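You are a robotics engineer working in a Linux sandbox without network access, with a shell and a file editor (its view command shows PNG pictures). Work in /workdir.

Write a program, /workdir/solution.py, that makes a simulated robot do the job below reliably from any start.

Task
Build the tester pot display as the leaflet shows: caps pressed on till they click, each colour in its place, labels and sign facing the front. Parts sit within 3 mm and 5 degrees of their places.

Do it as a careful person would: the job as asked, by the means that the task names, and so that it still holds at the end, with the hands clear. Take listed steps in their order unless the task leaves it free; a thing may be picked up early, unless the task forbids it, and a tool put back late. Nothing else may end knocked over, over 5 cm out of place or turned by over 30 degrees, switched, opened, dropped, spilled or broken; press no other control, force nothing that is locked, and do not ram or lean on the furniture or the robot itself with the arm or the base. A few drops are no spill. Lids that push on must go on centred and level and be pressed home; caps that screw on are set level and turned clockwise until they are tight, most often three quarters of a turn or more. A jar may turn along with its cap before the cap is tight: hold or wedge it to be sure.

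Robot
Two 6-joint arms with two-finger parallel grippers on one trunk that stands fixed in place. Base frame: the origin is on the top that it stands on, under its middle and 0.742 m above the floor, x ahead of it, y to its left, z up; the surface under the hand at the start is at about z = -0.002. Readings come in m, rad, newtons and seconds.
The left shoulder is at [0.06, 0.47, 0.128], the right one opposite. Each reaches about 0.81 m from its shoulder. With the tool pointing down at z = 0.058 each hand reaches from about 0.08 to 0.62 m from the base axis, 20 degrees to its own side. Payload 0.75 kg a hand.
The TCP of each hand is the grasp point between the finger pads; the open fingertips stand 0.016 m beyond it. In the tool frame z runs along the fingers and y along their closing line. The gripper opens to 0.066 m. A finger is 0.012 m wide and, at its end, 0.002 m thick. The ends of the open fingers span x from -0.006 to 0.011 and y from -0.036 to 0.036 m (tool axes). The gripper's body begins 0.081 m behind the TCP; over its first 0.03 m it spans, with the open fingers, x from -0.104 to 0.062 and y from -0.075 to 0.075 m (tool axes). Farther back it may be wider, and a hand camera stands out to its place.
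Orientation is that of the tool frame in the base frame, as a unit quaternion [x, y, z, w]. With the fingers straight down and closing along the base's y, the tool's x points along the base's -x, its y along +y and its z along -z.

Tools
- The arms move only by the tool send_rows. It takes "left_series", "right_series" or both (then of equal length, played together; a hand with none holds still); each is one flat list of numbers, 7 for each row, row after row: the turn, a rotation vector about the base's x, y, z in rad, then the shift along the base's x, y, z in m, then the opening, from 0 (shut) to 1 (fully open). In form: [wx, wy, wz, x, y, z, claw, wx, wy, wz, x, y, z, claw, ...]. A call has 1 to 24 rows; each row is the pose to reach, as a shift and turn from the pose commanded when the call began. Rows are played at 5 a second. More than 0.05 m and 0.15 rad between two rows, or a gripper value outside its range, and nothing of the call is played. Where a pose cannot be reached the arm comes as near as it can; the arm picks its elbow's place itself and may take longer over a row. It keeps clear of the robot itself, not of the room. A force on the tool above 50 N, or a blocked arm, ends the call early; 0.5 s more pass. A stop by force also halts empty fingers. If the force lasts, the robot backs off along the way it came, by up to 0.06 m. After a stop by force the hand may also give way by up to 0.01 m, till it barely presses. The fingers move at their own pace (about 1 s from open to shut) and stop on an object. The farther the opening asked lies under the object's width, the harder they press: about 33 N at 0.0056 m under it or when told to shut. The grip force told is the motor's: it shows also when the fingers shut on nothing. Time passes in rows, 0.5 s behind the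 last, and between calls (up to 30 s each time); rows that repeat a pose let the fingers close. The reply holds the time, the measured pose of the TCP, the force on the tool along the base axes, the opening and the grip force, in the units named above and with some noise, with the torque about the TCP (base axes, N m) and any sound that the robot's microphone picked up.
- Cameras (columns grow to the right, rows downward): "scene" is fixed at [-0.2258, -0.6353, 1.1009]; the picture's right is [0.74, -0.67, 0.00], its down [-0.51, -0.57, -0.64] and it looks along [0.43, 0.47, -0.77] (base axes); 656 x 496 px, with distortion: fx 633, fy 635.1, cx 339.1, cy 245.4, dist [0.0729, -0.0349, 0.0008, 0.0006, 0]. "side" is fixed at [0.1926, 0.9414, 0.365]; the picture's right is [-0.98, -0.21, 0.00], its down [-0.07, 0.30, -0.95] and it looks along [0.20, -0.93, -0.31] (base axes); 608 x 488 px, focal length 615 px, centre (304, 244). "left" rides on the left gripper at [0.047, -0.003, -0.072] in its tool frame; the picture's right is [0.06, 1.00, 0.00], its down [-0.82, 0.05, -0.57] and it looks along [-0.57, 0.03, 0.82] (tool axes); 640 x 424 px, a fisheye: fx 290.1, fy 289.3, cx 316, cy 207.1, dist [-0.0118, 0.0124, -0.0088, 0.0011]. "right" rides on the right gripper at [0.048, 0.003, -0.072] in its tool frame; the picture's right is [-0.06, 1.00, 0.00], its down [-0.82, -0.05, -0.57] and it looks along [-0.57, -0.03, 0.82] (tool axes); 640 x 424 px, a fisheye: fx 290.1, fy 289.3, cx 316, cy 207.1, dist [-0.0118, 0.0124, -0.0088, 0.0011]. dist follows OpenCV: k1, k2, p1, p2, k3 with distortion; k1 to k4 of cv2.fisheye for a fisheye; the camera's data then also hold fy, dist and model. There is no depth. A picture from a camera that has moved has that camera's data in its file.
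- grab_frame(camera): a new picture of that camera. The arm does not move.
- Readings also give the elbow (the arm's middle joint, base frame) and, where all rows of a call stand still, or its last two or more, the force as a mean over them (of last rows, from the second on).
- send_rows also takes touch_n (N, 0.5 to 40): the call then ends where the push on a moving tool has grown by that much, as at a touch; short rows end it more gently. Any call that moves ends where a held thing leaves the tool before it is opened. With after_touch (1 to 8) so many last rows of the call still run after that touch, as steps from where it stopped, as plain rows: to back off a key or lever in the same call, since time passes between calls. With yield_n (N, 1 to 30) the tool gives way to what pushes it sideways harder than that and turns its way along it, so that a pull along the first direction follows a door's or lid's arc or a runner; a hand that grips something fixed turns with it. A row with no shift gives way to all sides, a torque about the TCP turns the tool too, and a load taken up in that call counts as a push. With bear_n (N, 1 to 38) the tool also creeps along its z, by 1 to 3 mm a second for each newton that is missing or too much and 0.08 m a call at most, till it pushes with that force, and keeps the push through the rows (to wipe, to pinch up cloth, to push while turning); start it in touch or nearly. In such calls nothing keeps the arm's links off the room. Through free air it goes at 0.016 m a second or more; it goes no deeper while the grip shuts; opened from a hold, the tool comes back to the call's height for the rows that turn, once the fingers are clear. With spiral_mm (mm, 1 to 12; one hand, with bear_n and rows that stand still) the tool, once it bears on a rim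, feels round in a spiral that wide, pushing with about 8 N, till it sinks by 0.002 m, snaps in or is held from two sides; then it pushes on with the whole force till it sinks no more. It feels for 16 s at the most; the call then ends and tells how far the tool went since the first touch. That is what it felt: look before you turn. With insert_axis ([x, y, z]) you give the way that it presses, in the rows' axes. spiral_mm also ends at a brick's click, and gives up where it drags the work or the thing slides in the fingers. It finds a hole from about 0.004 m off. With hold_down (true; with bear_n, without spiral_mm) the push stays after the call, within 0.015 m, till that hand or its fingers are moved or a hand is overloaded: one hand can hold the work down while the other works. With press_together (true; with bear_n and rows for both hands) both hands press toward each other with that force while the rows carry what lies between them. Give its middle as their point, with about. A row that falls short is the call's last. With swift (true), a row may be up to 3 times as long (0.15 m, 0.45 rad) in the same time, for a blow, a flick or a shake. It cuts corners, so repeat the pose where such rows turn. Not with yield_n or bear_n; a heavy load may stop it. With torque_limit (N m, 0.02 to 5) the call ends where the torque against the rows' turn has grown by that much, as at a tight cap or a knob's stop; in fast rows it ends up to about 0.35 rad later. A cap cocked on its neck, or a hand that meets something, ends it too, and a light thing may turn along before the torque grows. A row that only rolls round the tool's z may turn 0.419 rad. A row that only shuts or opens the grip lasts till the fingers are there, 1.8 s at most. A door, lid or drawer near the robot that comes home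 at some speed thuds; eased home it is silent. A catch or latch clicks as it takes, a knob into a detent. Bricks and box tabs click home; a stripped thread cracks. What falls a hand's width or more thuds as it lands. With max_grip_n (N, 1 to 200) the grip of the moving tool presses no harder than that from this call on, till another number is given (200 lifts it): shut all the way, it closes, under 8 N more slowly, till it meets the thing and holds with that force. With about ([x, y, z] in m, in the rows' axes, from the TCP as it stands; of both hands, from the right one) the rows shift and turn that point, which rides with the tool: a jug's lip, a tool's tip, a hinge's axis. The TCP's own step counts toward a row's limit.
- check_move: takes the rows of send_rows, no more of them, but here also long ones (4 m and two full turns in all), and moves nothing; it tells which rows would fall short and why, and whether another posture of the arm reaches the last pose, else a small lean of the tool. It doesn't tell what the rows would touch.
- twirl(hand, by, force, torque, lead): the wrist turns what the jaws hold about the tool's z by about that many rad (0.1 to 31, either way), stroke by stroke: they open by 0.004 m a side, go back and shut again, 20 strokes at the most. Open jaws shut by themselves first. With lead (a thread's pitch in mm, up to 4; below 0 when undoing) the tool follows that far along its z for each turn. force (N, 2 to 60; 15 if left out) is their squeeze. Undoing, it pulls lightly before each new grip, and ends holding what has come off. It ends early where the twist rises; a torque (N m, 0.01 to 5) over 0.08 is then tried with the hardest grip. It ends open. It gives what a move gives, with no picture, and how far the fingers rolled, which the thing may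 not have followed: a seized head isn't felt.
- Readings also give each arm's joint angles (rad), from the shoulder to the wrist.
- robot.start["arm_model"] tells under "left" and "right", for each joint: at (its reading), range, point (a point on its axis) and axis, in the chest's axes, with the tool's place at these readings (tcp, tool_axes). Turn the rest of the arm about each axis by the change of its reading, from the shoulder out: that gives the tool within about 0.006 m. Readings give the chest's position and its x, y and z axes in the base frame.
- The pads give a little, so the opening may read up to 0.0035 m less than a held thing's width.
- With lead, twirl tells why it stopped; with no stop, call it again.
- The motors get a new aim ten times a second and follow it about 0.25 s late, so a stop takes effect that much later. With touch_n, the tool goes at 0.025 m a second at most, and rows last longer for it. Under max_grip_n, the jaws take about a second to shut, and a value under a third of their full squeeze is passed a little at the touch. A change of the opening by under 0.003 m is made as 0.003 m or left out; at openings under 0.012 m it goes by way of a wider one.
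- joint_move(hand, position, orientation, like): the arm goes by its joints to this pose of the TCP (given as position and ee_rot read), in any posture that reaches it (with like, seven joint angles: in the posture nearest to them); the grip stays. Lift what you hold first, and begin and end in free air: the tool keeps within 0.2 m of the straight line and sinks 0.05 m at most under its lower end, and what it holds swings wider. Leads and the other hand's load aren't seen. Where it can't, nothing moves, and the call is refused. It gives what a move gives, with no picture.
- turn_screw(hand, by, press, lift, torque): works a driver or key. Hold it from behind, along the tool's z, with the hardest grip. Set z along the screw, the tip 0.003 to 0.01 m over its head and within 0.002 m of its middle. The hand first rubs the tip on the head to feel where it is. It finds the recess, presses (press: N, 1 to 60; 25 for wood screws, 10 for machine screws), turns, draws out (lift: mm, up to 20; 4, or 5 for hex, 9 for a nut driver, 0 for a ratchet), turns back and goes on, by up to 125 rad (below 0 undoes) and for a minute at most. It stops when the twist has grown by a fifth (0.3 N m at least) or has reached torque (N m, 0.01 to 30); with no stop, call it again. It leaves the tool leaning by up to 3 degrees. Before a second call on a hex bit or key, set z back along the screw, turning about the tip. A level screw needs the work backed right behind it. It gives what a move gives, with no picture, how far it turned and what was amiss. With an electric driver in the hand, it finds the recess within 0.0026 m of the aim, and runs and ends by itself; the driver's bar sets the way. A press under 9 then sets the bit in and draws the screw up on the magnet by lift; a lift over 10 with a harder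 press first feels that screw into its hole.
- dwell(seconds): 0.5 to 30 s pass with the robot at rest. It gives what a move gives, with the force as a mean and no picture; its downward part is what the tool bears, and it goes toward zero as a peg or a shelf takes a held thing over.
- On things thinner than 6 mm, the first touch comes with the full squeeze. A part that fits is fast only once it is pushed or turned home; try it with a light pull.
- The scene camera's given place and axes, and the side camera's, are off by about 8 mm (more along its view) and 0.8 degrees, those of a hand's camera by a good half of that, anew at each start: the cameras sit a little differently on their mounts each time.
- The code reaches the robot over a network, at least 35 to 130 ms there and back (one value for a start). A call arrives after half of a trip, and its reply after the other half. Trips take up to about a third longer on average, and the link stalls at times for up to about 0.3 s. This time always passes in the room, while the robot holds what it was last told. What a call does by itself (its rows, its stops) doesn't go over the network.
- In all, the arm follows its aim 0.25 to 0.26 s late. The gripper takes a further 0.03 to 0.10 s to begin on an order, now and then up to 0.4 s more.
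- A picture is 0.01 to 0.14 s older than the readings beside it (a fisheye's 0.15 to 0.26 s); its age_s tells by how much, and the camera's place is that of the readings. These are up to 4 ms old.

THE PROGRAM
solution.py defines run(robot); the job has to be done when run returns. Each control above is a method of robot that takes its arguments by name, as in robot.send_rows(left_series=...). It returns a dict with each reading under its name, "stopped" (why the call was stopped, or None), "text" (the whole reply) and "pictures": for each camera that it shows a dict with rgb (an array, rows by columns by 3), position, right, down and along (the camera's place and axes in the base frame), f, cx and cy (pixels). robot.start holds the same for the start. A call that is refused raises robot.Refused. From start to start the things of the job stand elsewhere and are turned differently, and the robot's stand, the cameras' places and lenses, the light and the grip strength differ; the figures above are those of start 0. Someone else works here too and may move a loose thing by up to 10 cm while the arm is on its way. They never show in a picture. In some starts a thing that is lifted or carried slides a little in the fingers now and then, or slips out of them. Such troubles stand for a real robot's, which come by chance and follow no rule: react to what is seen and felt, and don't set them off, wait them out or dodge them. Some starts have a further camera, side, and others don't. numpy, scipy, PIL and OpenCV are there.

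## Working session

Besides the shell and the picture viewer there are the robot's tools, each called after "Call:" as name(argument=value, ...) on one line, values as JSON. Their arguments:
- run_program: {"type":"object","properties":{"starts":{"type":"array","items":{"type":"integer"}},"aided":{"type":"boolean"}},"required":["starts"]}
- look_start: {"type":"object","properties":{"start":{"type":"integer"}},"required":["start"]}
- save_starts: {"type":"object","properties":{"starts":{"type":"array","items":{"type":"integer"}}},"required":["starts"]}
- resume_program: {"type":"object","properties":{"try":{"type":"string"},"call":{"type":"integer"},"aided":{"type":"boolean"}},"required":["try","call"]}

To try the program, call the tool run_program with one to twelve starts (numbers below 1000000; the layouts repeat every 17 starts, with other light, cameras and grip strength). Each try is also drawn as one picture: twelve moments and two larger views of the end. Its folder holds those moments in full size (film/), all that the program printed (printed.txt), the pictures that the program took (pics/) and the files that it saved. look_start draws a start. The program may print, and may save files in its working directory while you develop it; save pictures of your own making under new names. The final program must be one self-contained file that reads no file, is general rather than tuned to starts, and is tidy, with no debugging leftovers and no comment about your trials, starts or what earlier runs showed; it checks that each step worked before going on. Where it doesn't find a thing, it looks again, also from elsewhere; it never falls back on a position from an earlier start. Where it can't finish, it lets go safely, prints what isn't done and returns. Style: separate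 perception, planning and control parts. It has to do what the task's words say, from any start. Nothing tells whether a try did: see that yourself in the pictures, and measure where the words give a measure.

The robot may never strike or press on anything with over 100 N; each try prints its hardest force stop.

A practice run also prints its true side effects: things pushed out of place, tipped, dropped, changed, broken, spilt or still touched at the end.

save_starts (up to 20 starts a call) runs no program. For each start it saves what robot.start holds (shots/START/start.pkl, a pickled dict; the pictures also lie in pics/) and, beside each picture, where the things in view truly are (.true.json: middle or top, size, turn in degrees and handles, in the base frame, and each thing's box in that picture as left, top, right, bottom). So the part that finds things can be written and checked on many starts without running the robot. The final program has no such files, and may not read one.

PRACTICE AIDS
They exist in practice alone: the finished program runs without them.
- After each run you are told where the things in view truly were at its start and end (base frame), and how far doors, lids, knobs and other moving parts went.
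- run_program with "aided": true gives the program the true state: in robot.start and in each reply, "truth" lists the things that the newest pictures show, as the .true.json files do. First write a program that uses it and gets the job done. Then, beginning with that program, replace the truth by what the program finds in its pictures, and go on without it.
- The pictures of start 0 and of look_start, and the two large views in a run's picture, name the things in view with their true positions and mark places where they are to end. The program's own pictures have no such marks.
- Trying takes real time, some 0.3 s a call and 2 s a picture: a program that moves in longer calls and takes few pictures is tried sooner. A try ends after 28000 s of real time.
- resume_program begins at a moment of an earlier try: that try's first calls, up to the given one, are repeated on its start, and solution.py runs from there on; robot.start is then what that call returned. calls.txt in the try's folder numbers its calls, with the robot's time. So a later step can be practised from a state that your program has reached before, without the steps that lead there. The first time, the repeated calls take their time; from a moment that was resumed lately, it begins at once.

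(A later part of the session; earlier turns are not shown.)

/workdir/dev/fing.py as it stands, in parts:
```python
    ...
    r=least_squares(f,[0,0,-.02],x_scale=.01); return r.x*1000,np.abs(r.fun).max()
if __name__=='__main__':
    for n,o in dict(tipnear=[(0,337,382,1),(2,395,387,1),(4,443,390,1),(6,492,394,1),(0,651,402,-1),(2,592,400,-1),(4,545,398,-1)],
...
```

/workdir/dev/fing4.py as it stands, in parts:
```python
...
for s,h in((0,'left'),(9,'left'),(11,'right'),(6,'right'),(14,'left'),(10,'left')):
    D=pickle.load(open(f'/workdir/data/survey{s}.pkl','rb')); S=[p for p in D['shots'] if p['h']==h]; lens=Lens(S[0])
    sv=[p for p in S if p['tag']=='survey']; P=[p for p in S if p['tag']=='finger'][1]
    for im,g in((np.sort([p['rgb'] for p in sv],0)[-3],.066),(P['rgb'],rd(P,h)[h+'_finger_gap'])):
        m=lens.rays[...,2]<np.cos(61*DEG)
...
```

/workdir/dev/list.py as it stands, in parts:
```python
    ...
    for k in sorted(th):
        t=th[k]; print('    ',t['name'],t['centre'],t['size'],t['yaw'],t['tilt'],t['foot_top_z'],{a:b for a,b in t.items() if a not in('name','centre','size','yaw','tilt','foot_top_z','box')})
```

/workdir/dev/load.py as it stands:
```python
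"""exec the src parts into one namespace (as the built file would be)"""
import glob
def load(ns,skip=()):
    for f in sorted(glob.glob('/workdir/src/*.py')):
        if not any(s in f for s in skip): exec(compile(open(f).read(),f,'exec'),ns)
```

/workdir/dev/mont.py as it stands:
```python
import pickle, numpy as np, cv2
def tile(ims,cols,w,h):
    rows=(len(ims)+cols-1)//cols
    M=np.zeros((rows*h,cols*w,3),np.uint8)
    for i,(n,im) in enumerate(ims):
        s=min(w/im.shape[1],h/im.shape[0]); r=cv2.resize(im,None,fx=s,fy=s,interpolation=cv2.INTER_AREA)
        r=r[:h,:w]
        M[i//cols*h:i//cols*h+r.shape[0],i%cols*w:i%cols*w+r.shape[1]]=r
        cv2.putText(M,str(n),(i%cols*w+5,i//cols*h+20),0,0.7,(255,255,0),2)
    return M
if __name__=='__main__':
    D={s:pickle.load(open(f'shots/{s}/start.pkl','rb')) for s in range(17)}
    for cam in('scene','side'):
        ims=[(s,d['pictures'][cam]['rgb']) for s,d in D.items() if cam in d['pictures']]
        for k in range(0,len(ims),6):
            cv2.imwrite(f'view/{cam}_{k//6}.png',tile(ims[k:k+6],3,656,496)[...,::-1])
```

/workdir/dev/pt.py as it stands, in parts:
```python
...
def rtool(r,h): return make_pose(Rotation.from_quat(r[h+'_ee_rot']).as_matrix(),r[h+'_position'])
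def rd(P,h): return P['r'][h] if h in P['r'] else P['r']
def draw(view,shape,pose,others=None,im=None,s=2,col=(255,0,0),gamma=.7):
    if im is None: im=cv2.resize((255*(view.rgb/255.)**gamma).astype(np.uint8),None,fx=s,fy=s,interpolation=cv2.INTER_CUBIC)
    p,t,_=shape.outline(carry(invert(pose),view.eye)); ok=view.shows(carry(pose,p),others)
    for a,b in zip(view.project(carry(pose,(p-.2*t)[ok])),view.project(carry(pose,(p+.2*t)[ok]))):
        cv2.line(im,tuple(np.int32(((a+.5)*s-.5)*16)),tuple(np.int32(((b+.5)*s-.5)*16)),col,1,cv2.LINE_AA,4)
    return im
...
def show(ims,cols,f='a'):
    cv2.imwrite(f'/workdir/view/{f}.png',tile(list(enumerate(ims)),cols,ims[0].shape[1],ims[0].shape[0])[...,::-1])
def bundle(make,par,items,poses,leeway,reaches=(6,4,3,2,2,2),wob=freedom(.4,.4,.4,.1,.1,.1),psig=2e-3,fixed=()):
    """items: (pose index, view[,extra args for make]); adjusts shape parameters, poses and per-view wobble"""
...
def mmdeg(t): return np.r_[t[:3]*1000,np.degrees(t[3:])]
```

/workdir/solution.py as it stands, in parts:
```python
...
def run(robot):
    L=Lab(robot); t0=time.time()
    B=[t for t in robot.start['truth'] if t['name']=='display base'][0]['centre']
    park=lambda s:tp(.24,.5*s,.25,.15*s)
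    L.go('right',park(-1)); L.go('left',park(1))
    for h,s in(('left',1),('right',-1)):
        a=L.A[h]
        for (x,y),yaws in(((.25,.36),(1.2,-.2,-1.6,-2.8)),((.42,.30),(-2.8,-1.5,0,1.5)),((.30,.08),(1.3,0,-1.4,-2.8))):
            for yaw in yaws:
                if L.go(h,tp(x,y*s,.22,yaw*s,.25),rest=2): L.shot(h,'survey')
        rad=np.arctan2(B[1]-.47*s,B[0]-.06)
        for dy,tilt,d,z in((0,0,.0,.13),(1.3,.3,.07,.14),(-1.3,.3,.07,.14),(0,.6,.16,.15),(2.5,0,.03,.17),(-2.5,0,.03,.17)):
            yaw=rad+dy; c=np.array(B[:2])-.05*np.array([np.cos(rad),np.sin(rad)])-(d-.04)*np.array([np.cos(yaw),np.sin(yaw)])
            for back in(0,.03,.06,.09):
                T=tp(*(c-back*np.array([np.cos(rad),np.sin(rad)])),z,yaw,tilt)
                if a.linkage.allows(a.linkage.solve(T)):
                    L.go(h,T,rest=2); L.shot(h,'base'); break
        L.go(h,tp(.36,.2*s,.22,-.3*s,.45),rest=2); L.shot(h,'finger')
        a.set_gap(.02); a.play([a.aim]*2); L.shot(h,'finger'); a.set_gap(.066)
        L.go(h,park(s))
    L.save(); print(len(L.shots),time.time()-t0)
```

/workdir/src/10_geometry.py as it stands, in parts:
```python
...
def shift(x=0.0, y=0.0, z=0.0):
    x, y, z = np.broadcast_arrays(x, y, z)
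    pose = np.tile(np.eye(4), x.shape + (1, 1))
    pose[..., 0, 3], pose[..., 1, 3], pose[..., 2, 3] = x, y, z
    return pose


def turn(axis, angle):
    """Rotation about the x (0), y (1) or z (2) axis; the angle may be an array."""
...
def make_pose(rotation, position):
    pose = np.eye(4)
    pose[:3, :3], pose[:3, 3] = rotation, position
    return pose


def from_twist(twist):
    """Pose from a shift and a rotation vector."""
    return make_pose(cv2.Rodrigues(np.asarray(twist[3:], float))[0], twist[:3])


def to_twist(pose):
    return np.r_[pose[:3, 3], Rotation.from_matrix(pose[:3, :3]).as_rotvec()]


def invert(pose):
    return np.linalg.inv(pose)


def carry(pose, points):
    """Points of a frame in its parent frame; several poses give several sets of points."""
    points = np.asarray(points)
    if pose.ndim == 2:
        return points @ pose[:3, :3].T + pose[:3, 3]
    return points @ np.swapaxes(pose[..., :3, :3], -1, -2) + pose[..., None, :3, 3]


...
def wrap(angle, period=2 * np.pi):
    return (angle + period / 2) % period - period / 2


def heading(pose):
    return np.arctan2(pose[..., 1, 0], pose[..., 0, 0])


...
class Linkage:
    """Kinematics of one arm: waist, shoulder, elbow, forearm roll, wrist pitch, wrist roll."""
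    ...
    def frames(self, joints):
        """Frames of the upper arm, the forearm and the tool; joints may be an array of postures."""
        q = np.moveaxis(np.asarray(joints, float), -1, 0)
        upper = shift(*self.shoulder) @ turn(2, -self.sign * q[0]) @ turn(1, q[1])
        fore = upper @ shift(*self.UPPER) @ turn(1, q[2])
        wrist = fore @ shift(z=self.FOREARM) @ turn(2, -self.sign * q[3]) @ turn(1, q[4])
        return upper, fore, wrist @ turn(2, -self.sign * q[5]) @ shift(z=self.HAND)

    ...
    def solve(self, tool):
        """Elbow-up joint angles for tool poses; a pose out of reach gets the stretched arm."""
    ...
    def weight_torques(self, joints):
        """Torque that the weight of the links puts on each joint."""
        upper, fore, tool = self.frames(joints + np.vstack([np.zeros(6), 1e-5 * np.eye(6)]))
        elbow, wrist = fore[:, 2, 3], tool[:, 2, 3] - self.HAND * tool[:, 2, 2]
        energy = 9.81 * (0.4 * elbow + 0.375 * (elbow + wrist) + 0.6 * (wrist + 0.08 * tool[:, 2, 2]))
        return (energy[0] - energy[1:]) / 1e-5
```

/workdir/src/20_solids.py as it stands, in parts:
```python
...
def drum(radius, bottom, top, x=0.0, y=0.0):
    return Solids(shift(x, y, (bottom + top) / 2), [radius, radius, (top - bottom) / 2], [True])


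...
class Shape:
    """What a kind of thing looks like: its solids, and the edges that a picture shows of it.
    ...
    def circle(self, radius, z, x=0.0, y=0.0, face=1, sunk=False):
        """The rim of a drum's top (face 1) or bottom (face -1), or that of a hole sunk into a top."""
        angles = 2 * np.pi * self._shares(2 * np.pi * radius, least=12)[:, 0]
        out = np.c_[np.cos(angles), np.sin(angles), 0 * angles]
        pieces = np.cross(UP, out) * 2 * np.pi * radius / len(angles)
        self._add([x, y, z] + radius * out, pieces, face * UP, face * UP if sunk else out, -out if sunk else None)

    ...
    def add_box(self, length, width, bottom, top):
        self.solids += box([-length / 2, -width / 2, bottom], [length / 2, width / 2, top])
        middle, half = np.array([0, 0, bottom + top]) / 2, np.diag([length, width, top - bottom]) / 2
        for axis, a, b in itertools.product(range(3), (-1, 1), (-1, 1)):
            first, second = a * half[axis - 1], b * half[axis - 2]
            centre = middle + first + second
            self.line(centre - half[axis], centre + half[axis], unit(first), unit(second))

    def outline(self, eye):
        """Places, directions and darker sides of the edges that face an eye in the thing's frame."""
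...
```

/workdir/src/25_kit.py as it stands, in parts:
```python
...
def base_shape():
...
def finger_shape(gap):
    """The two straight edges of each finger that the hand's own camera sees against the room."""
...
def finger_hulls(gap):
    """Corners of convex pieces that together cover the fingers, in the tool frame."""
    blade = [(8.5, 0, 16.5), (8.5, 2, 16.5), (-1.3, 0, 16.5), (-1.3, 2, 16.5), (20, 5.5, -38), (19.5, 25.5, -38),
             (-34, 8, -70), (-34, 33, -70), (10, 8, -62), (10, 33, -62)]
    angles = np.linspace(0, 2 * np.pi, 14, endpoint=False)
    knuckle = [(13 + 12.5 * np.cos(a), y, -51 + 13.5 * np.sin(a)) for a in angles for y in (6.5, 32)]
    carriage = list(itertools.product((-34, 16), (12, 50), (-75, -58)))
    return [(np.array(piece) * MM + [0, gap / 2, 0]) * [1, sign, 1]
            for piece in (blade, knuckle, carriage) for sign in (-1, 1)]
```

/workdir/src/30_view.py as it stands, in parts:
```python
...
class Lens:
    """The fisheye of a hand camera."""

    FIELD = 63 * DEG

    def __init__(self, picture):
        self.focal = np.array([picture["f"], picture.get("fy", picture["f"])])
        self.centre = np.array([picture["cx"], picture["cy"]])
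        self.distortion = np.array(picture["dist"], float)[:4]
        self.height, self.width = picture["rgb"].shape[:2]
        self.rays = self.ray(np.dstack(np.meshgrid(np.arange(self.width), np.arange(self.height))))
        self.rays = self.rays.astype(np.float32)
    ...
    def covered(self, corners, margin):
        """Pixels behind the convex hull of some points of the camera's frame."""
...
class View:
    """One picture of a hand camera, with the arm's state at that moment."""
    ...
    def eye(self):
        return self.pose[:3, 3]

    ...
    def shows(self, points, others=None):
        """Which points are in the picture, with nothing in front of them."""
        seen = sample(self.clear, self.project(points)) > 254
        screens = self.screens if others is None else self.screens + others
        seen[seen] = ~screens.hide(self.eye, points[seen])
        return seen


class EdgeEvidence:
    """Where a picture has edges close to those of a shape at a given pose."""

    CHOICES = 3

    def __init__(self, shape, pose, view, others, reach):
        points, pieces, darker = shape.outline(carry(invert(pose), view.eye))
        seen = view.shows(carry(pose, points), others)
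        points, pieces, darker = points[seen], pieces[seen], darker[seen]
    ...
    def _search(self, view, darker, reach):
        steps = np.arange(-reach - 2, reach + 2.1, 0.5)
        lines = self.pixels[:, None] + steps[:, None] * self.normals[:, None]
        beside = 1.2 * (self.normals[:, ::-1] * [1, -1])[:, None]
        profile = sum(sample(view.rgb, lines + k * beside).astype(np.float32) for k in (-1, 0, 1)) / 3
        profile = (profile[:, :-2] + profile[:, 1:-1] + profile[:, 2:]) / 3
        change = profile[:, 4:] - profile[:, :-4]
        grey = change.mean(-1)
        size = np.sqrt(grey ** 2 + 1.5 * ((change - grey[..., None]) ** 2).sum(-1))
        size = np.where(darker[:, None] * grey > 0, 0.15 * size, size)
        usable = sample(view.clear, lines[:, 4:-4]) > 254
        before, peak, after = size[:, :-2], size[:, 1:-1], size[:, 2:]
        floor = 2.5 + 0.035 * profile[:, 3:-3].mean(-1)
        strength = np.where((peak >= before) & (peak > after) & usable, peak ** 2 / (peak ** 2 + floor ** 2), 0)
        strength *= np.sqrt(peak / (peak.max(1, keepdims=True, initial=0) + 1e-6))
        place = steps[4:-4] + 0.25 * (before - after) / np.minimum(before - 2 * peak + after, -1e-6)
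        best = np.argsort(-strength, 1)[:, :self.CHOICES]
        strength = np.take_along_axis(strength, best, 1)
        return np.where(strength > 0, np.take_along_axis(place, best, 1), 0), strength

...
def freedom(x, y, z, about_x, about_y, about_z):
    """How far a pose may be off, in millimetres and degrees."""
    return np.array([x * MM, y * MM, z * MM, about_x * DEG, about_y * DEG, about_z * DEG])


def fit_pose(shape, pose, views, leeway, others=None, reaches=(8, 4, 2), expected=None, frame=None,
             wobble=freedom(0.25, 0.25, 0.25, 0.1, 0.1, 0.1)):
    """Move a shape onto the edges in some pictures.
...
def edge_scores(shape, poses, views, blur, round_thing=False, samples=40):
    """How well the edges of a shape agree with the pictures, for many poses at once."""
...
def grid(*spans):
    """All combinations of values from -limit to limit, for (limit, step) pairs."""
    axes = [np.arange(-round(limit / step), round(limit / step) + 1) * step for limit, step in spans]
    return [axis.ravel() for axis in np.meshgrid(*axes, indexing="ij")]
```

View /workdir/view/a.png

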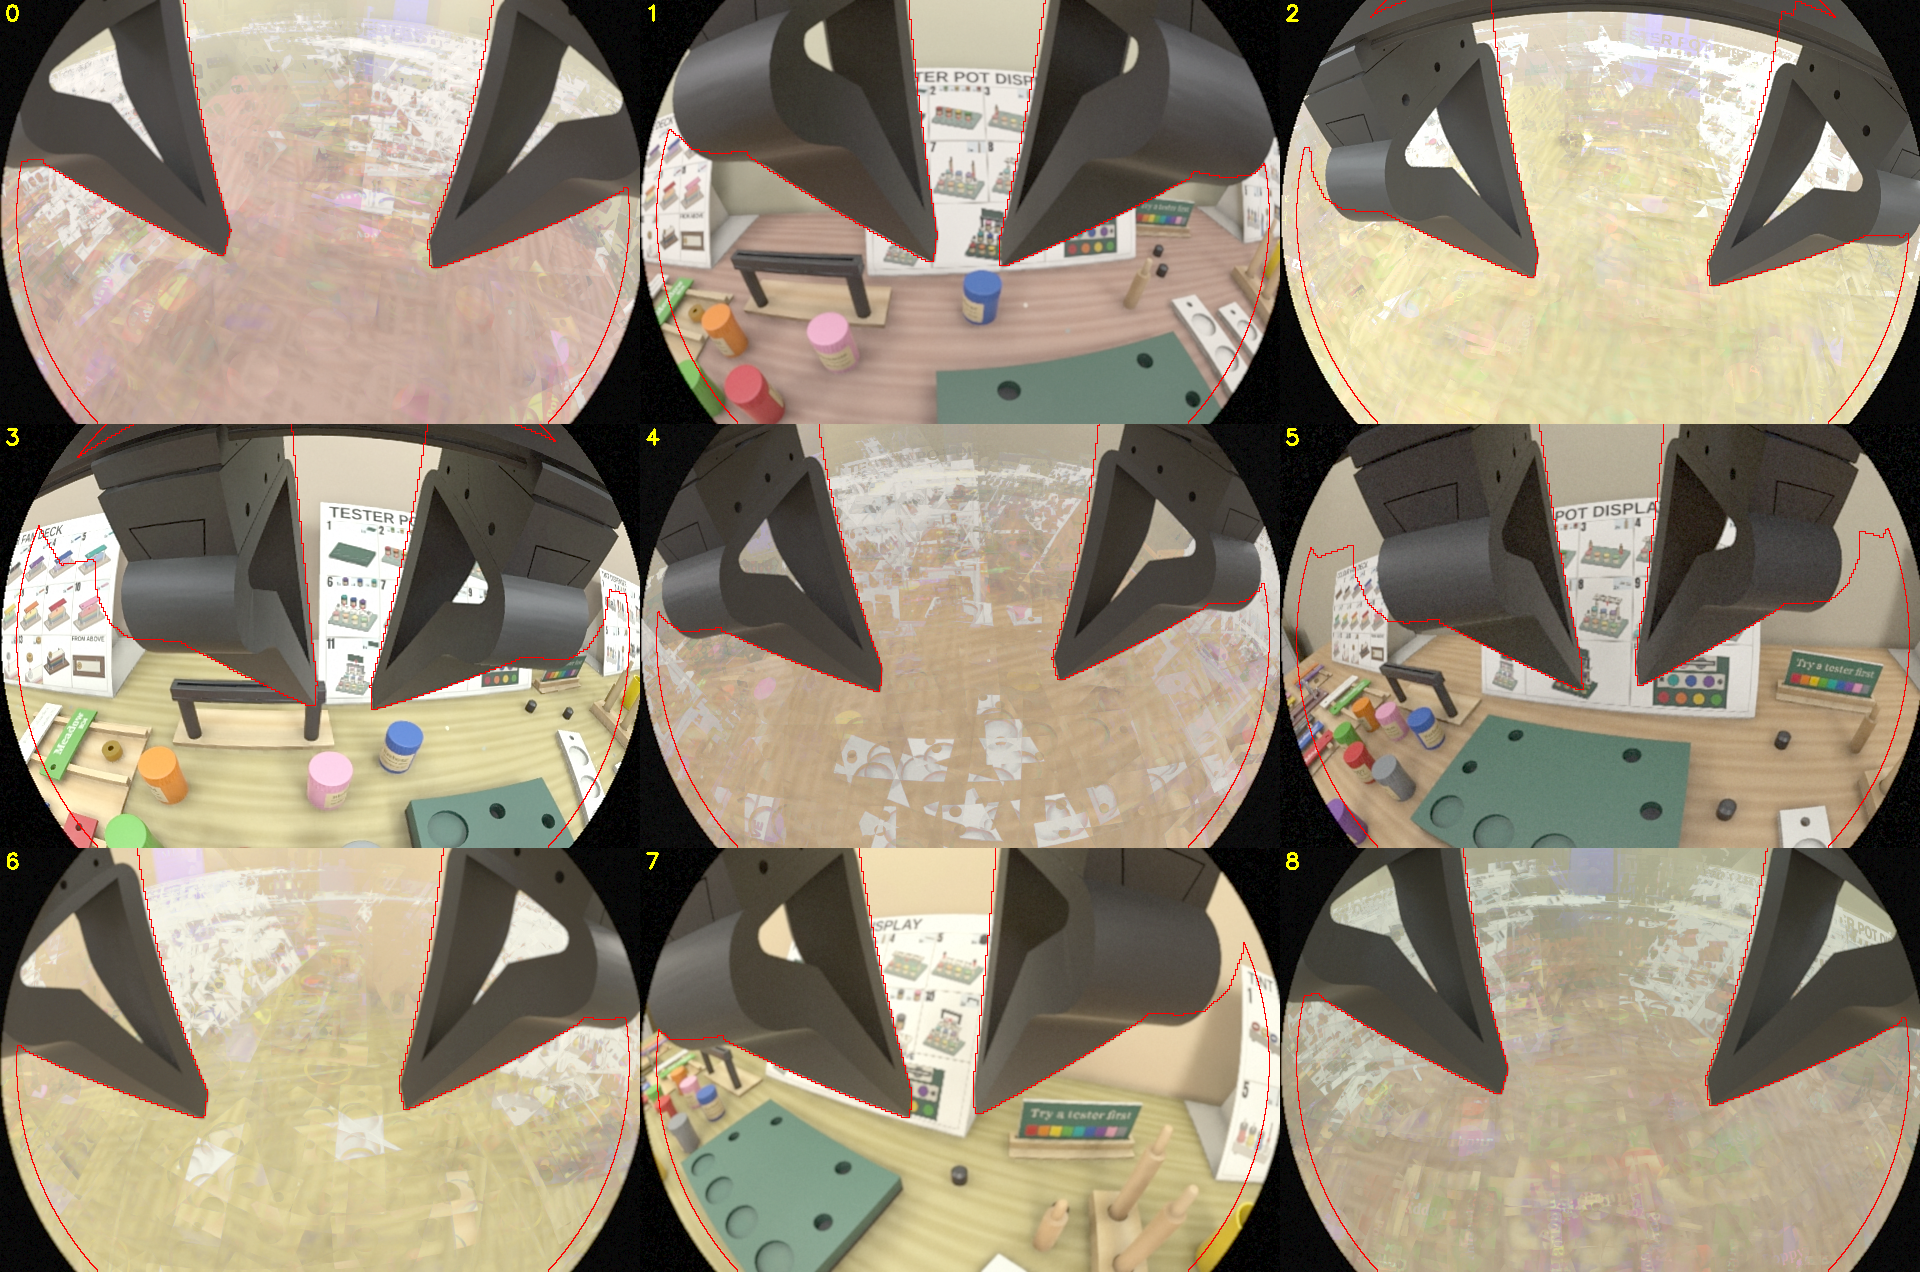

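```bash
cd /workdir && python - <<'EOF'
import re
s=open('src/25_kit.py').read()
s=s.replace("(13 + 12.5 * np.cos(a), y, -51 + 13.5 * np.sin(a))","(14.5 + 13.5 * np.cos(a), y, -52.5 + 14.5 * np.sin(a))")
s=s.replace("""itertools.product((-34, 16), (12, 50), (-75, -58)))
""","""itertools.product((-34, 16), (12, 42), (-85, -58)))
    rail = list(itertools.product((-25, 20), (-40, 45), (-95, -78)))
""").replace("(blade, knuckle, carriage)","(blade, knuckle, carriage, rail)")
s+='''

def arm_solids(linkage, joints, with_hand=True):
    upper, fore, tool = linkage.frames(joints)
    elbow, wrist = fore[:3, 3], carry(tool, [0, 0, -linkage.HAND])
    solids = (drum(65 * MM, -0.02, 0.16, *linkage.shoulder[:2])
              + rod(linkage.shoulder, carry(upper, [0, 0, 0.32]), 35 * MM) + rod(elbow, wrist, 42 * MM))
    if with_hand:
        solids += (box([-0.03, -0.07, -0.085], [0.03, 0.07, 0.018]) + box([-0.04, -0.08, -0.23], [0.065, 0.08, -0.06])
                   + box([-0.11, -0.03, -0.16], [0, 0.03, -0.08])).at(tool)
    return solids
'''
open('src/25_kit.py','w').write(s)
s=open('src/30_view.py').read()
s=s.replace("FIELD = 63 * DEG","FIELD = 62 * DEG").replace("""        profile = (profile[:, :-2] + profile[:, 1:-1] + profile[:, 2:]) / 3
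        change = profile[:, 4:] - profile[:, :-4]
""","""        level = profile.mean(1, keepdims=True) + 1
        light = (profile / level) ** GAMMA * level / GAMMA
        light = (light[:, :-2] + light[:, 1:-1] + light[:, 2:]) / 3
        change = light[:, 4:] - light[:, :-4]
""").replace("profile[:, 3:-3].mean(-1)","profile[:, 4:-4].mean(-1)").replace("class EdgeEvidence:","GAMMA = 1.0\n\n\nclass EdgeEvidence:")
open('src/30_view.py','w').write(s)
EOF
cat > src/35_calibration.py <<'EOF'


# ======================================================================================
# Perception: calibration of the arms and their cameras
# ======================================================================================

def pose_of(picture):
    axes = np.array([picture["right"], picture["down"], picture["along"]], float).T
    left, _, right = np.linalg.svd(axes)
    return make_pose(left @ right, picture["position"])


def tool_reading(reading, side):
    return make_pose(Rotation.from_quat(reading[side + "_ee_rot"]).as_matrix(), reading[side + "_position"])


class Eye:
    """A hand camera, with the errors of its mount and of the joint readings of its arm."""

    STEADY = freedom(0.25, 0.1, 0.5, 0.1, 0.1, 0.2)

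    def __init__(self, start, side):
        self.side, self.linkage = side, Linkage(side)
        picture = start["pictures"][side]
        self.lens = Lens(picture)
        self.stated_mount = invert(tool_reading(start, side)) @ pose_of(picture)
        self.errors = np.zeros(12)
        self.disc = np.uint8(self.lens.rays[..., 2] > np.cos(Lens.FIELD)) * 255
        self.masks = {}

    @property
    def offsets(self):
        return self.errors[:6]

    def mount(self, errors=None):
        return self.stated_mount @ from_twist((self.errors if errors is None else errors)[6:])

    def clear_of_fingers(self, gap):
        key = (round(gap / MM), *np.round(self.errors[6:9] / MM))
        if key not in self.masks:
            self.masks = dict(list(self.masks.items())[-12:])
            self.masks[key] = self.disc.copy()
            for hull in finger_hulls(gap):
                self.masks[key][self.lens.covered(carry(invert(self.mount()), hull), 0.014)] = 0
        return self.masks[key]

    def view(self, picture, gap, screens):
        joints = self.linkage.solve(pose_of(picture) @ invert(self.stated_mount))
        screens = screens + arm_solids(self.linkage, joints, with_hand=False)
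        return self.place(View(self.side, self.lens, np.asarray(picture["rgb"]), joints, gap, screens=screens))

    def place(self, view):
        """Give a view the camera pose that follows from the errors known so far."""
        view.tool = self.linkage.tool(view.read_joints + self.offsets)
        view.pose = view.tool @ self.mount()
        view.clear = self.clear_of_fingers(view.gap)
        return view

    def sight_fingers(self, views, search=False):
        """Fit the fingers' edges in pictures of one opening; gives their pose in the camera's frame."""
        mount, shape, pose = self.mount(), finger_shape(views[0].gap), np.eye(4)
        close_ups = [View(self.side, self.lens, view.rgb, None, view.gap, mount, clear=self.disc) for view in views]
        if search:
            trials = shift(*grid((12 * MM, 2 * MM), (12 * MM, 2 * MM), (22 * MM, 2 * MM)))
            pose = trials[edge_scores(shape, trials, close_ups, blur=5, samples=60).argmax()]
        fit = fit_pose(shape, pose, close_ups, freedom(6, 6, 10, 0.6, 0.6, 0.6), reaches=(14, 8, 4, 2),
                       expected=np.eye(4), frame=mount, wobble=self.STEADY * np.sqrt(len(views)))
        if search:
            self.errors[6:] = to_twist(invert(self.stated_mount) @ invert(fit.pose) @ mount)
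        fit.pose = invert(mount) @ fit.pose
        return fit


def whitening(information):
    values, vectors = np.linalg.eigh(information)
    return np.sqrt(np.maximum(values, 0))[:, None] * vectors.T


def calibrate(eyes, finger_fits, base_fits, base):
    """Find the errors of both arms, and the base's pose, that explain what the cameras saw.

    finger_fits holds (side, fit) and base_fits (view, fit), each fit in its camera's frame.
    """
    likely = np.r_[np.array([1, 1, 1, 2.5, 2.5, 2.5]) * DEG, freedom(4, 4, 7, 0.5, 0.5, 0.5)]
    sides = list(eyes)
    weights = {id(fit): whitening(fit.information) for _, fit in finger_fits + base_fits}

    def unpack(values):
        return dict(zip(sides, values[:24].reshape(2, 12))), base @ shift(*values[24:27]) @ turn(2, values[27])

    def misfit(fit, pose):
        miss = weights[id(fit)] @ to_twist(invert(fit.pose) @ pose)
        return miss / (1 + miss @ miss / 25) ** 0.25

    def residuals(values):
        errors, moved = unpack(values)
        mounts = {side: eyes[side].mount(errors[side]) for side in sides}
        rows = [errors[side] / likely for side in sides]
        rows += [misfit(fit, invert(mounts[side])) for side, fit in finger_fits]
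        for view, fit in base_fits:
            tool = eyes[view.side].linkage.tool(view.read_joints + errors[view.side][:6])
            rows.append(misfit(fit, invert(tool @ mounts[view.side]) @ moved))
        return np.concatenate(rows)

    guess = np.concatenate([eyes[side].errors for side in sides] + [np.zeros(4)])
    result = least_squares(residuals, guess, x_scale=0.01, max_nfev=12)
    errors, moved = unpack(result.x)
    for side in sides:
        eyes[side].errors = errors[side].copy()
    return moved, np.linalg.norm(result.fun[24 + 6 * len(finger_fits):].reshape(-1, 6), axis=1)
EOF
cat > dev/cal1.py <<'EOF'
from pt import *
import pt
def loadviews(D,eyes):
    V=[]
    for P in D['shots']:
        h=P['h']; o='left' if h=='right' else 'right'
        v=eyes[h].view(P,rd(P,h)[h+'_finger_gap'],arm_solids(Linkage(o),Linkage(o).solve(rtool(rd(P,o),o)))); v.tag=P['tag']; v.truth=P['truth']; v.aim=P.get('aim'); V.append(v)
    return V
def truthpose(t): return shift(t['centre'][0],t['centre'][1],t['foot_top_z'][0])@turn(2,t['yaw']*DEG)
def calib(s,f=None):
    D=pickle.load(open(f or f'/workdir/data/survey{s}.pkl','rb')); eyes={h:Eye(D['start'],h) for h in('left','right')}
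    V=loadviews(D,eyes); FF=[]
    for h,e in eyes.items():
        sv=[v for v in V if v.side==h and v.gap>.06]; e.sight_fingers(sv[:5],True)
        FF+=[(h,e.sight_fingers(sv[::3])),(h,e.sight_fingers([v for v in V if v.side==h and v.gap<.03]))]
    T=truthpose([t for t in D['start']['truth'] if t['name']=='display base'][0]); B=T; sh=base_shape()
    for it in range(3):
        BF=[]
        for v in V:
            eyes[v.side].place(v); p=sh.outline(carry(invert(B),v.eye))[0]
            if v.shows(carry(B,p)).sum()<120 or np.linalg.norm(v.eye-B[:3,3])>.42: continue
            P=B
            if it==0:
                x,y,a=grid((30*MM,3*MM),(30*MM,3*MM),(6*DEG,1.5*DEG)); C=B@shift(x,y)@turn(2,a); P=C[edge_scores(sh,C,[v],3,samples=100).argmax()]
            F=fit_pose(sh,P,[v],freedom(20,20,10,3,3,3) if it<2 else freedom(3,3,3,1,1,1),reaches=(10,6,3,2) if it==0 else (5,3,2))
            if F.support>.45: F.pose=invert(v.pose)@F.pose; BF.append((v,F))
        B,res=calibrate(eyes,FF,BF,B)
    for v in V: eyes[v.side].place(v)
    return D,eyes,V,FF,BF,B,T,res
if __name__=='__main__':
    pt.GAMMA=float(sys.argv[1]); out={}
    for s in map(int,sys.argv[2:]):
        t0=time.time(); D,eyes,V,FF,BF,B,T,res=calib(s)
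        print(s,len(BF),'res med %.1f max %.1f'%(np.median(res),res.max()),'vs truth',mmdeg(to_twist(T@invert(shift(*T[:3,3]))@np.eye(4)))[:0],(B[:3,3]-T[:3,3])*1000,'%.1f'%np.degrees(wrap(heading(B)-heading(T))),'L',np.degrees(eyes['left'].offsets),'R',np.degrees(eyes['right'].offsets),'%.0fs'%(time.time()-t0))
        for v in V: v.rgb_=None
        out[s]=dict(err={h:e.errors for h,e in eyes.items()},stated={h:e.stated_mount for h,e in eyes.items()},B=B,T=T,FF=[(h,f.pose,f.information) for h,f in FF],BF=[(v.side,v.read_joints,f.pose,f.information,v.aim) for v,f in BF])
        pickle.dump(out[s],open(f'/workdir/data/cal{s}.pkl','wb'))
EOF
cd dev && export OMP_NUM_THREADS=1 OPENBLAS_NUM_THREADS=1 && (python cal1.py 1.0 0 1 2 3 > /tmp/a.txt & python cal1.py 2.2 0 1 2 3 > /tmp/b.txt; wait; cat /tmp/a.txt /tmp/b.txt)
```

```text
0 27 res med 4.4 max 6.5 vs truth [] [5.51 1.87 0.36] 0.0 L [ 0.21 -0.33  0.   -1.4   0.01  1.16] R [-0.87 -0.35 -0.12  2.15  0.    0.86] 7s
1 19 res med 4.8 max 7.1 vs truth [] [-0.12 -2.67 -4.07] 0.1 L [ 0.3   0.39 -0.29  0.37 -1.86 -0.73] R [ 0.95  0.82 -0.43 -2.68 -0.79  1.86] 6s
2 26 res med 5.1 max 7.0 vs truth [] [-3.69  0.33  3.29] 0.2 L [-0.62 -0.32 -0.58  1.73  2.   -1.51] R [-0.07 -0.85  0.44 -0.45  1.47 -2.39] 7s
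3 24 res med 4.7 max 7.8 vs truth [] [ 3.07 -3.71  0.97] -0.7 L [ 0.67 -0.53  0.72 -1.18 -2.66  1.5 ] R [-0.52  0.59 -0.83 -0.21  1.19 -2.84] 6s
0 27 res med 4.0 max 6.2 vs truth [] [5.01 1.64 2.17] -0.0 L [ 0.27 -0.31 -0.13 -1.39  0.13  1.21] R [-0.85 -0.34 -0.23  2.17  0.12  0.81] 7s
1 19 res med 5.1 max 7.0 vs truth [] [-0.34 -2.5  -3.3 ] 0.0 L [ 0.35  0.42 -0.3   0.33 -1.83 -0.71] R [ 1.02  0.91 -0.52 -2.74 -0.76  1.97] 6s
2 26 res med 5.1 max 6.9 vs truth [] [-4.68  0.09  3.77] 0.2 L [-0.51 -0.24 -0.6   1.72  2.01 -1.44] R [ 0.04 -0.85  0.45 -0.48  1.55 -2.28] 7s
3 24 res med 4.6 max 6.9 vs truth [] [ 2.7  -3.29  1.61] -0.7 L [ 0.7  -0.43  0.6  -1.2  -2.54  1.52] R [-0.49  0.64 -0.84 -0.17  1.17 -2.84] 7s
```

```bash
cd /workdir/dev && export OMP_NUM_THREADS=1 OPENBLAS_NUM_THREADS=1 && (python cal1.py 2.2 4 5 6 7 8 9 10 > /tmp/a.txt & python cal1.py 2.2 0 1 2 3 11 12 13 14 15 16 > /tmp/b.txt; wait; cat /tmp/a.txt /tmp/b.txt | cut -c1-80)
cat > cal2.py <<'EOF'
from pt import *
C={s:pickle.load(open(f'/workdir/data/cal{s}.pkl','rb')) for s in range(17)}
# extra parameter groups: name -> (count, sigma)
def tool(L,q,e,aim):
    g=L.weight_torques(q); z=lambda k,n:e.get(k,np.zeros(n))
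    q=q+e['off']+z('comp',6)*g+z('back',6)*np.tanh(g/.03)+z('gain',6)*q+z('sin',6)*np.sin(q)+z('cos',6)*np.cos(q)
    if 'play' in e: q=q+e['play']*np.tanh((aim-(q-e['off']))/.002)
    ln=z('len',3); up=shift(*(L.shoulder+z('sh',3)))@from_twist(np.r_[0,0,0,z('tilt',2),0])@turn(2,-L.sign*q[0])@turn(1,q[1])
    sk=z('skew',4)
    fo=up@shift(L.UPPER[0],0,L.UPPER[2]+ln[0])@turn(0,sk[0])@turn(1,q[2])@turn(0,sk[1])
    wr=fo@shift(z=.3+ln[1])@turn(2,-L.sign*q[3])@turn(0,sk[2])@turn(1,q[4])@turn(0,sk[3])
    return wr@turn(2,-L.sign*q[5])@shift(z=L.HAND+ln[2])
G=dict(off=(6,.03),mt=(6,.006),comp=(6,.01),back=(6,.005),gain=(6,.01),sin=(6,.01),cos=(6,.01),len=(3,.003),sh=(3,.004),tilt=(2,.01),skew=(4,.005),play=(6,.003))
def run(s,groups):
    c=C[s]; gs=['off','mt']+groups; n=sum(G[g][0] for g in gs); sig=np.concatenate([np.full(*G[g]) for g in gs]); LK={h:Linkage(h) for h in('left','right')}
    def un(x):
        o={}
        for i,h in enumerate(LK):
            k=i*n; o[h]={}
            for g in gs: o[h][g]=x[k:k+G[g][0]]; k+=G[g][0]
        return o,c['B']@shift(*x[2*n:2*n+3])@turn(2,x[2*n+3])
    WF=[whitening(i) for _,_,i in c['FF']]; WB=[whitening(b[3]) for b in c['BF']]
    def f(x):
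        e,B=un(x); m={h:c['stated'][h]@from_twist(e[h]['mt']) for h in LK}
        r=[w@to_twist(invert(p)@invert(m[h])) for w,(h,p,_) in zip(WF,c['FF'])]
        r+=[w@to_twist(invert(p)@invert(tool(LK[h],q,e[h],aim)@m[h])@B) for w,(h,q,p,_,aim) in zip(WB,c['BF'])]
        return np.r_[np.concatenate(r),x[:2*n]/np.tile(sig,2)]
    x=np.zeros(2*n+4)
    for i,h in enumerate(LK): x[i*n:i*n+12]=c['err'][h]
    r=least_squares(f,x,x_scale=.01,max_nfev=3); e,B=un(r.x)
    return np.median(np.linalg.norm(r.fun[24:-2*n].reshape(-1,6),axis=1)),(B[:3,3]-c['T'][:3,3])*1000,e
if __name__=='__main__':
    for gs in sys.argv[1:]:
        gs=[g for g in gs.split(',') if g in G]; R=[run(s,gs) for s in (0,2,3,5)]
        print(gs,np.array([r[0] for r in R]),np.array([r[1] for r in R]).ravel(),flush=True)
EOF
(python cal2.py none comp back gain len > /tmp/a.txt & python cal2.py sh tilt skew sin,cos play > /tmp/b.txt; wait; cat /tmp/a.txt /tmp/b.txt)
```

```text
4 22 res med 4.4 max 6.9 vs truth [] [ 0.17 -1.    2.88] -0.6 L [-0.85 -0.18 -0.
5 26 res med 5.0 max 7.6 vs truth [] [5.64 2.61 2.79] 0.3 L [-2.77 -0.08 -0.8   
6 25 res med 4.6 max 6.9 vs truth [] [ 2.3  -0.2   0.21] -0.0 L [-0.16 -0.36  0.
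7 19 res med 4.7 max 7.5 vs truth [] [ 7.74 -0.74  3.82] 0.4 L [-0.27 -1.25  0.6
8 24 res med 4.9 max 6.7 vs truth [] [0.19 2.84 1.71] -0.2 L [-0.86  0.26 -0.22 
9 23 res med 5.0 max 7.2 vs truth [] [ 3.43 -1.63  3.39] -0.7 L [-0.71 -0.93  0.
10 24 res med 4.7 max 7.3 vs truth [] [-6.47 -2.78  4.49] 0.3 L [-1.46 -0.82  0.
0 27 res med 4.0 max 6.2 vs truth [] [5.01 1.64 2.17] -0.0 L [ 0.27 -0.31 -0.13 
1 19 res med 5.1 max 7.0 vs truth [] [-0.34 -2.5  -3.3 ] 0.0 L [ 0.35  0.42 -0.3
2 26 res med 5.1 max 6.9 vs truth [] [-4.68  0.09  3.77] 0.2 L [-0.51 -0.24 -0.6
3 24 res med 4.6 max 6.9 vs truth [] [ 2.7  -3.29  1.61] -0.7 L [ 0.7  -0.43  0.
11 23 res med 4.6 max 6.2 vs truth [] [14.48 -0.51  3.28] -0.2 L [-0.5  -0.18 -0
12 24 res med 4.8 max 7.5 vs truth [] [3.17 1.62 3.66] 0.2 L [ 0.01  0.3  -0.25 
13 23 res med 4.8 max 7.5 vs truth [] [-4.46  3.14  4.64] 0.4 L [-0.18 -0.06 -0.
14 25 res med 4.1 max 6.7 vs truth [] [ 0.81  0.07 -0.74] -0.2 L [-0.96 -0.34  0
15 24 res med 5.0 max 8.3 vs truth [] [-6.82 -5.61 -0.82] -0.5 L [-0.3   0.5  -1
16 25 res med 4.8 max 7.6 vs truth [] [ 3.02 -2.27  3.67] -0.8 L [ 1.12 -0.39 -0
[] [4.85 6.49 5.98 6.12] [ 4.84  1.72  2.54 -4.37 -0.21  3.45  2.57 -3.56  1.22  5.95  2.52  2.11]
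['comp'] [4.33 6.18 5.55 5.77] [ 5.57  1.68  2.2  -7.63  2.74  4.5   3.74 -5.96 -0.1   2.96  3.39  3.47]
['back'] [4.92 6.28 5.85 5.92] [ 4.9   2.26  2.37 -5.04 -0.5   3.33  2.66 -3.54  1.25  5.12  2.09  2.24]
['gain'] [4.02 5.76 5.32 5.85] [ 5.44  0.9   1.75 -6.67  4.14  3.27  3.02 -7.87  1.29  0.98  8.81  3.29]
['len'] [4.8  5.97 5.09 5.81] [ 5.57  2.21  1.91 -7.06  0.88  3.98  1.79 -1.45  0.49  2.08  0.49  3.12]
['sh'] [4.64 6.1  5.92 5.65] [ 4.37  2.02  1.93 -6.74 -0.6   1.38  2.55 -3.11  1.64  2.25  2.13  1.5 ]
['tilt'] [4.36 5.68 5.96 6.28] [ 4.76  1.57  2.56 -4.92 -0.95  3.4   2.86 -3.64  1.26  5.38  2.67  1.71]
['skew'] [4.74 6.17 5.73 5.71] [ 5.15  1.75  2.16 -3.59 -0.32  3.    2.46 -3.48  1.46  5.96  2.8   1.73]
['sin', 'cos'] [3.57 5.78 4.91 5.17] [ 6.33  1.45  2.88 -7.56  4.46  3.13  3.61 -8.2  -0.32  1.3   8.92  2.31]
['play'] [3.97 6.43 5.79 6.11] [ 5.28  1.76  3.06 -4.96  0.15  3.74  3.22 -3.91  1.28  6.06  2.25  1.85]
```

```bash
cd /workdir/dev && export OMP_NUM_THREADS=1 OPENBLAS_NUM_THREADS=1 && cat > dim1.py <<'EOF'
from cal1 import *
import pt
pt.GAMMA=float(sys.argv[1])
def make(p):
    shape=Shape(tone=-1,spacing=5*MM); H=.026
    shape.add_box(p['L'],p['W'],p['bot'],H)
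    for x in (-p['x2'],-p['x1'],p['x1'],p['x2']): shape.circle(p['rr'],H,x,p['ry'],sunk=True)
    for sg in(-1,1):
        shape.circle(p['hr'],H,sg*p['sx'],p['sy'],sunk=True); shape.circle(p['hr'],H,sg*p['lx'],p['ly'],sunk=True)
    return shape
par=dict(L=.27,W=.186,bot=0.,x1=.032,x2=.096,rr=.022,ry=-.0637,hr=.010,sx=.1054,sy=.0004,lx=.0735,ly=.0646)
for s in map(int,sys.argv[2:]):
    D,eyes,V,FF,BF,B,T,res=calib(s)
    BF=[(v,f) for v,f in BF if v.tag=='base']
    p,PS,_=bundle(make,par,[(i,v) for i,(v,f) in enumerate(BF)],[v.pose@f.pose for v,f in BF],freedom(5,5,5,2,2,2),reaches=(3,2,2),fixed=('x2',))
    if s==2:
        for (v,f),P in zip(BF,PS): print(v.side,mmdeg(to_twist(invert(B)@P)),mmdeg(to_twist(invert(B)@v.pose@f.pose)),'%.2f'%f.support)
        show([draw(v,make(p),P,s=1.5)[::-1,::-1].copy() for (v,f),P in list(zip(BF,PS))[1::3]],2)
EOF
(python dim1.py 2.2 2 3 5 > /tmp/a.txt & python dim1.py 1.0 0 3 5 > /tmp/b.txt; wait; cat /tmp/a.txt /tmp/b.txt)
```

```text
L=270.34(0.19) W=186.28(0.15) bot=2.16(0.16) x1=31.98(0.04) rr=22.21(0.03) ry=-61.04(0.07) hr=10.65(0.03) sx=105.01(0.10) sy=2.95(0.08) lx=73.02(0.09) ly=66.95(0.09) med 0.09
left [-0.02 -0.26  1.21  0.26 -0.03 -0.03] [-0.38  0.59  0.29 -0.55 -0.41  0.2 ] 0.70
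left [-0.35 -0.66  0.57  0.3  -0.03  0.13] [ 0.58  0.91 -0.8  -1.28 -0.96 -0.4 ] 0.73
left [ 0.77  0.26  1.55  0.29 -0.16 -0.03] [0.83 1.03 1.04 0.13 0.1  0.39] 0.65
left [ 0.18 -0.33 -0.76  0.32 -0.06  0.14] [ 1.2  -2.16 -3.01  0.03 -0.64  0.41] 0.65
left [ 0.32 -0.57  1.12  0.44 -0.06  0.04] [-0.1  -0.4   1.26  0.17 -0.45 -0.06] 0.75
left [ 0.59 -0.43  1.28  0.16 -0.08  0.05] [-0.7   0.5  -3.07 -1.01  1.35  0.46] 0.70
right [-0.07 -1.76  0.81  0.52 -0.25 -0.08] [-0.39  0.3   0.13 -0.84  0.04  0.02] 0.72
right [ 0.07 -1.56  0.55  0.43 -0.27 -0.15] [ 0.28  0.39  0.49 -0.47 -0.15 -0.06] 0.78
right [ 0.15 -2.05  0.2   0.53 -0.23 -0.03] [ 0.91 -0.03 -1.52 -0.34 -0.55 -0.13] 0.71
right [ 0.57 -2.31 -0.53  0.42 -0.35 -0.14] [ 0.36 -1.27 -0.24  0.2  -0.2  -0.18] 0.76
right [-0.02 -1.81  0.33  0.3  -0.34 -0.11] [-0.76  0.26 -1.86 -0.79  0.31  0.26] 0.66
right [-0.04 -1.73  0.68  0.52 -0.48 -0.04] [-0.1   0.95  0.9   0.43 -0.52 -0.02] 0.69
L=270.26(0.18) W=186.25(0.14) bot=2.21(0.16) x1=31.99(0.04) rr=22.22(0.03) ry=-61.01(0.07) hr=10.64(0.03) sx=105.01(0.09) sy=2.98(0.08) lx=72.96(0.09) ly=67.03(0.08) med 0.09
L=270.33(0.18) W=186.25(0.13) bot=2.24(0.16) x1=32.00(0.04) rr=22.23(0.03) ry=-60.99(0.06) hr=10.65(0.03) sx=105.01(0.09) sy=3.03(0.08) lx=73.02(0.08) ly=67.04(0.08) med 0.08
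L=270.07(0.14) W=185.96(0.14) bot=3.12(0.20) x1=31.99(0.04) rr=22.08(0.02) ry=-60.96(0.07) hr=10.21(0.03) sx=105.10(0.08) sy=3.10(0.08) lx=73.09(0.09) ly=67.18(0.09) med 0.10
L=270.01(0.18) W=186.03(0.14) bot=2.89(0.15) x1=31.98(0.04) rr=22.11(0.03) ry=-61.00(0.07) hr=10.35(0.03) sx=105.08(0.09) sy=2.98(0.08) lx=73.03(0.09) ly=67.06(0.08) med 0.09
L=270.03(0.18) W=186.02(0.13) bot=2.89(0.16) x1=31.99(0.04) rr=22.11(0.03) ry=-60.99(0.06) hr=10.36(0.03) sx=105.07(0.09) sy=3.04(0.08) lx=73.09(0.09) ly=67.06(0.08) med 0.08
```

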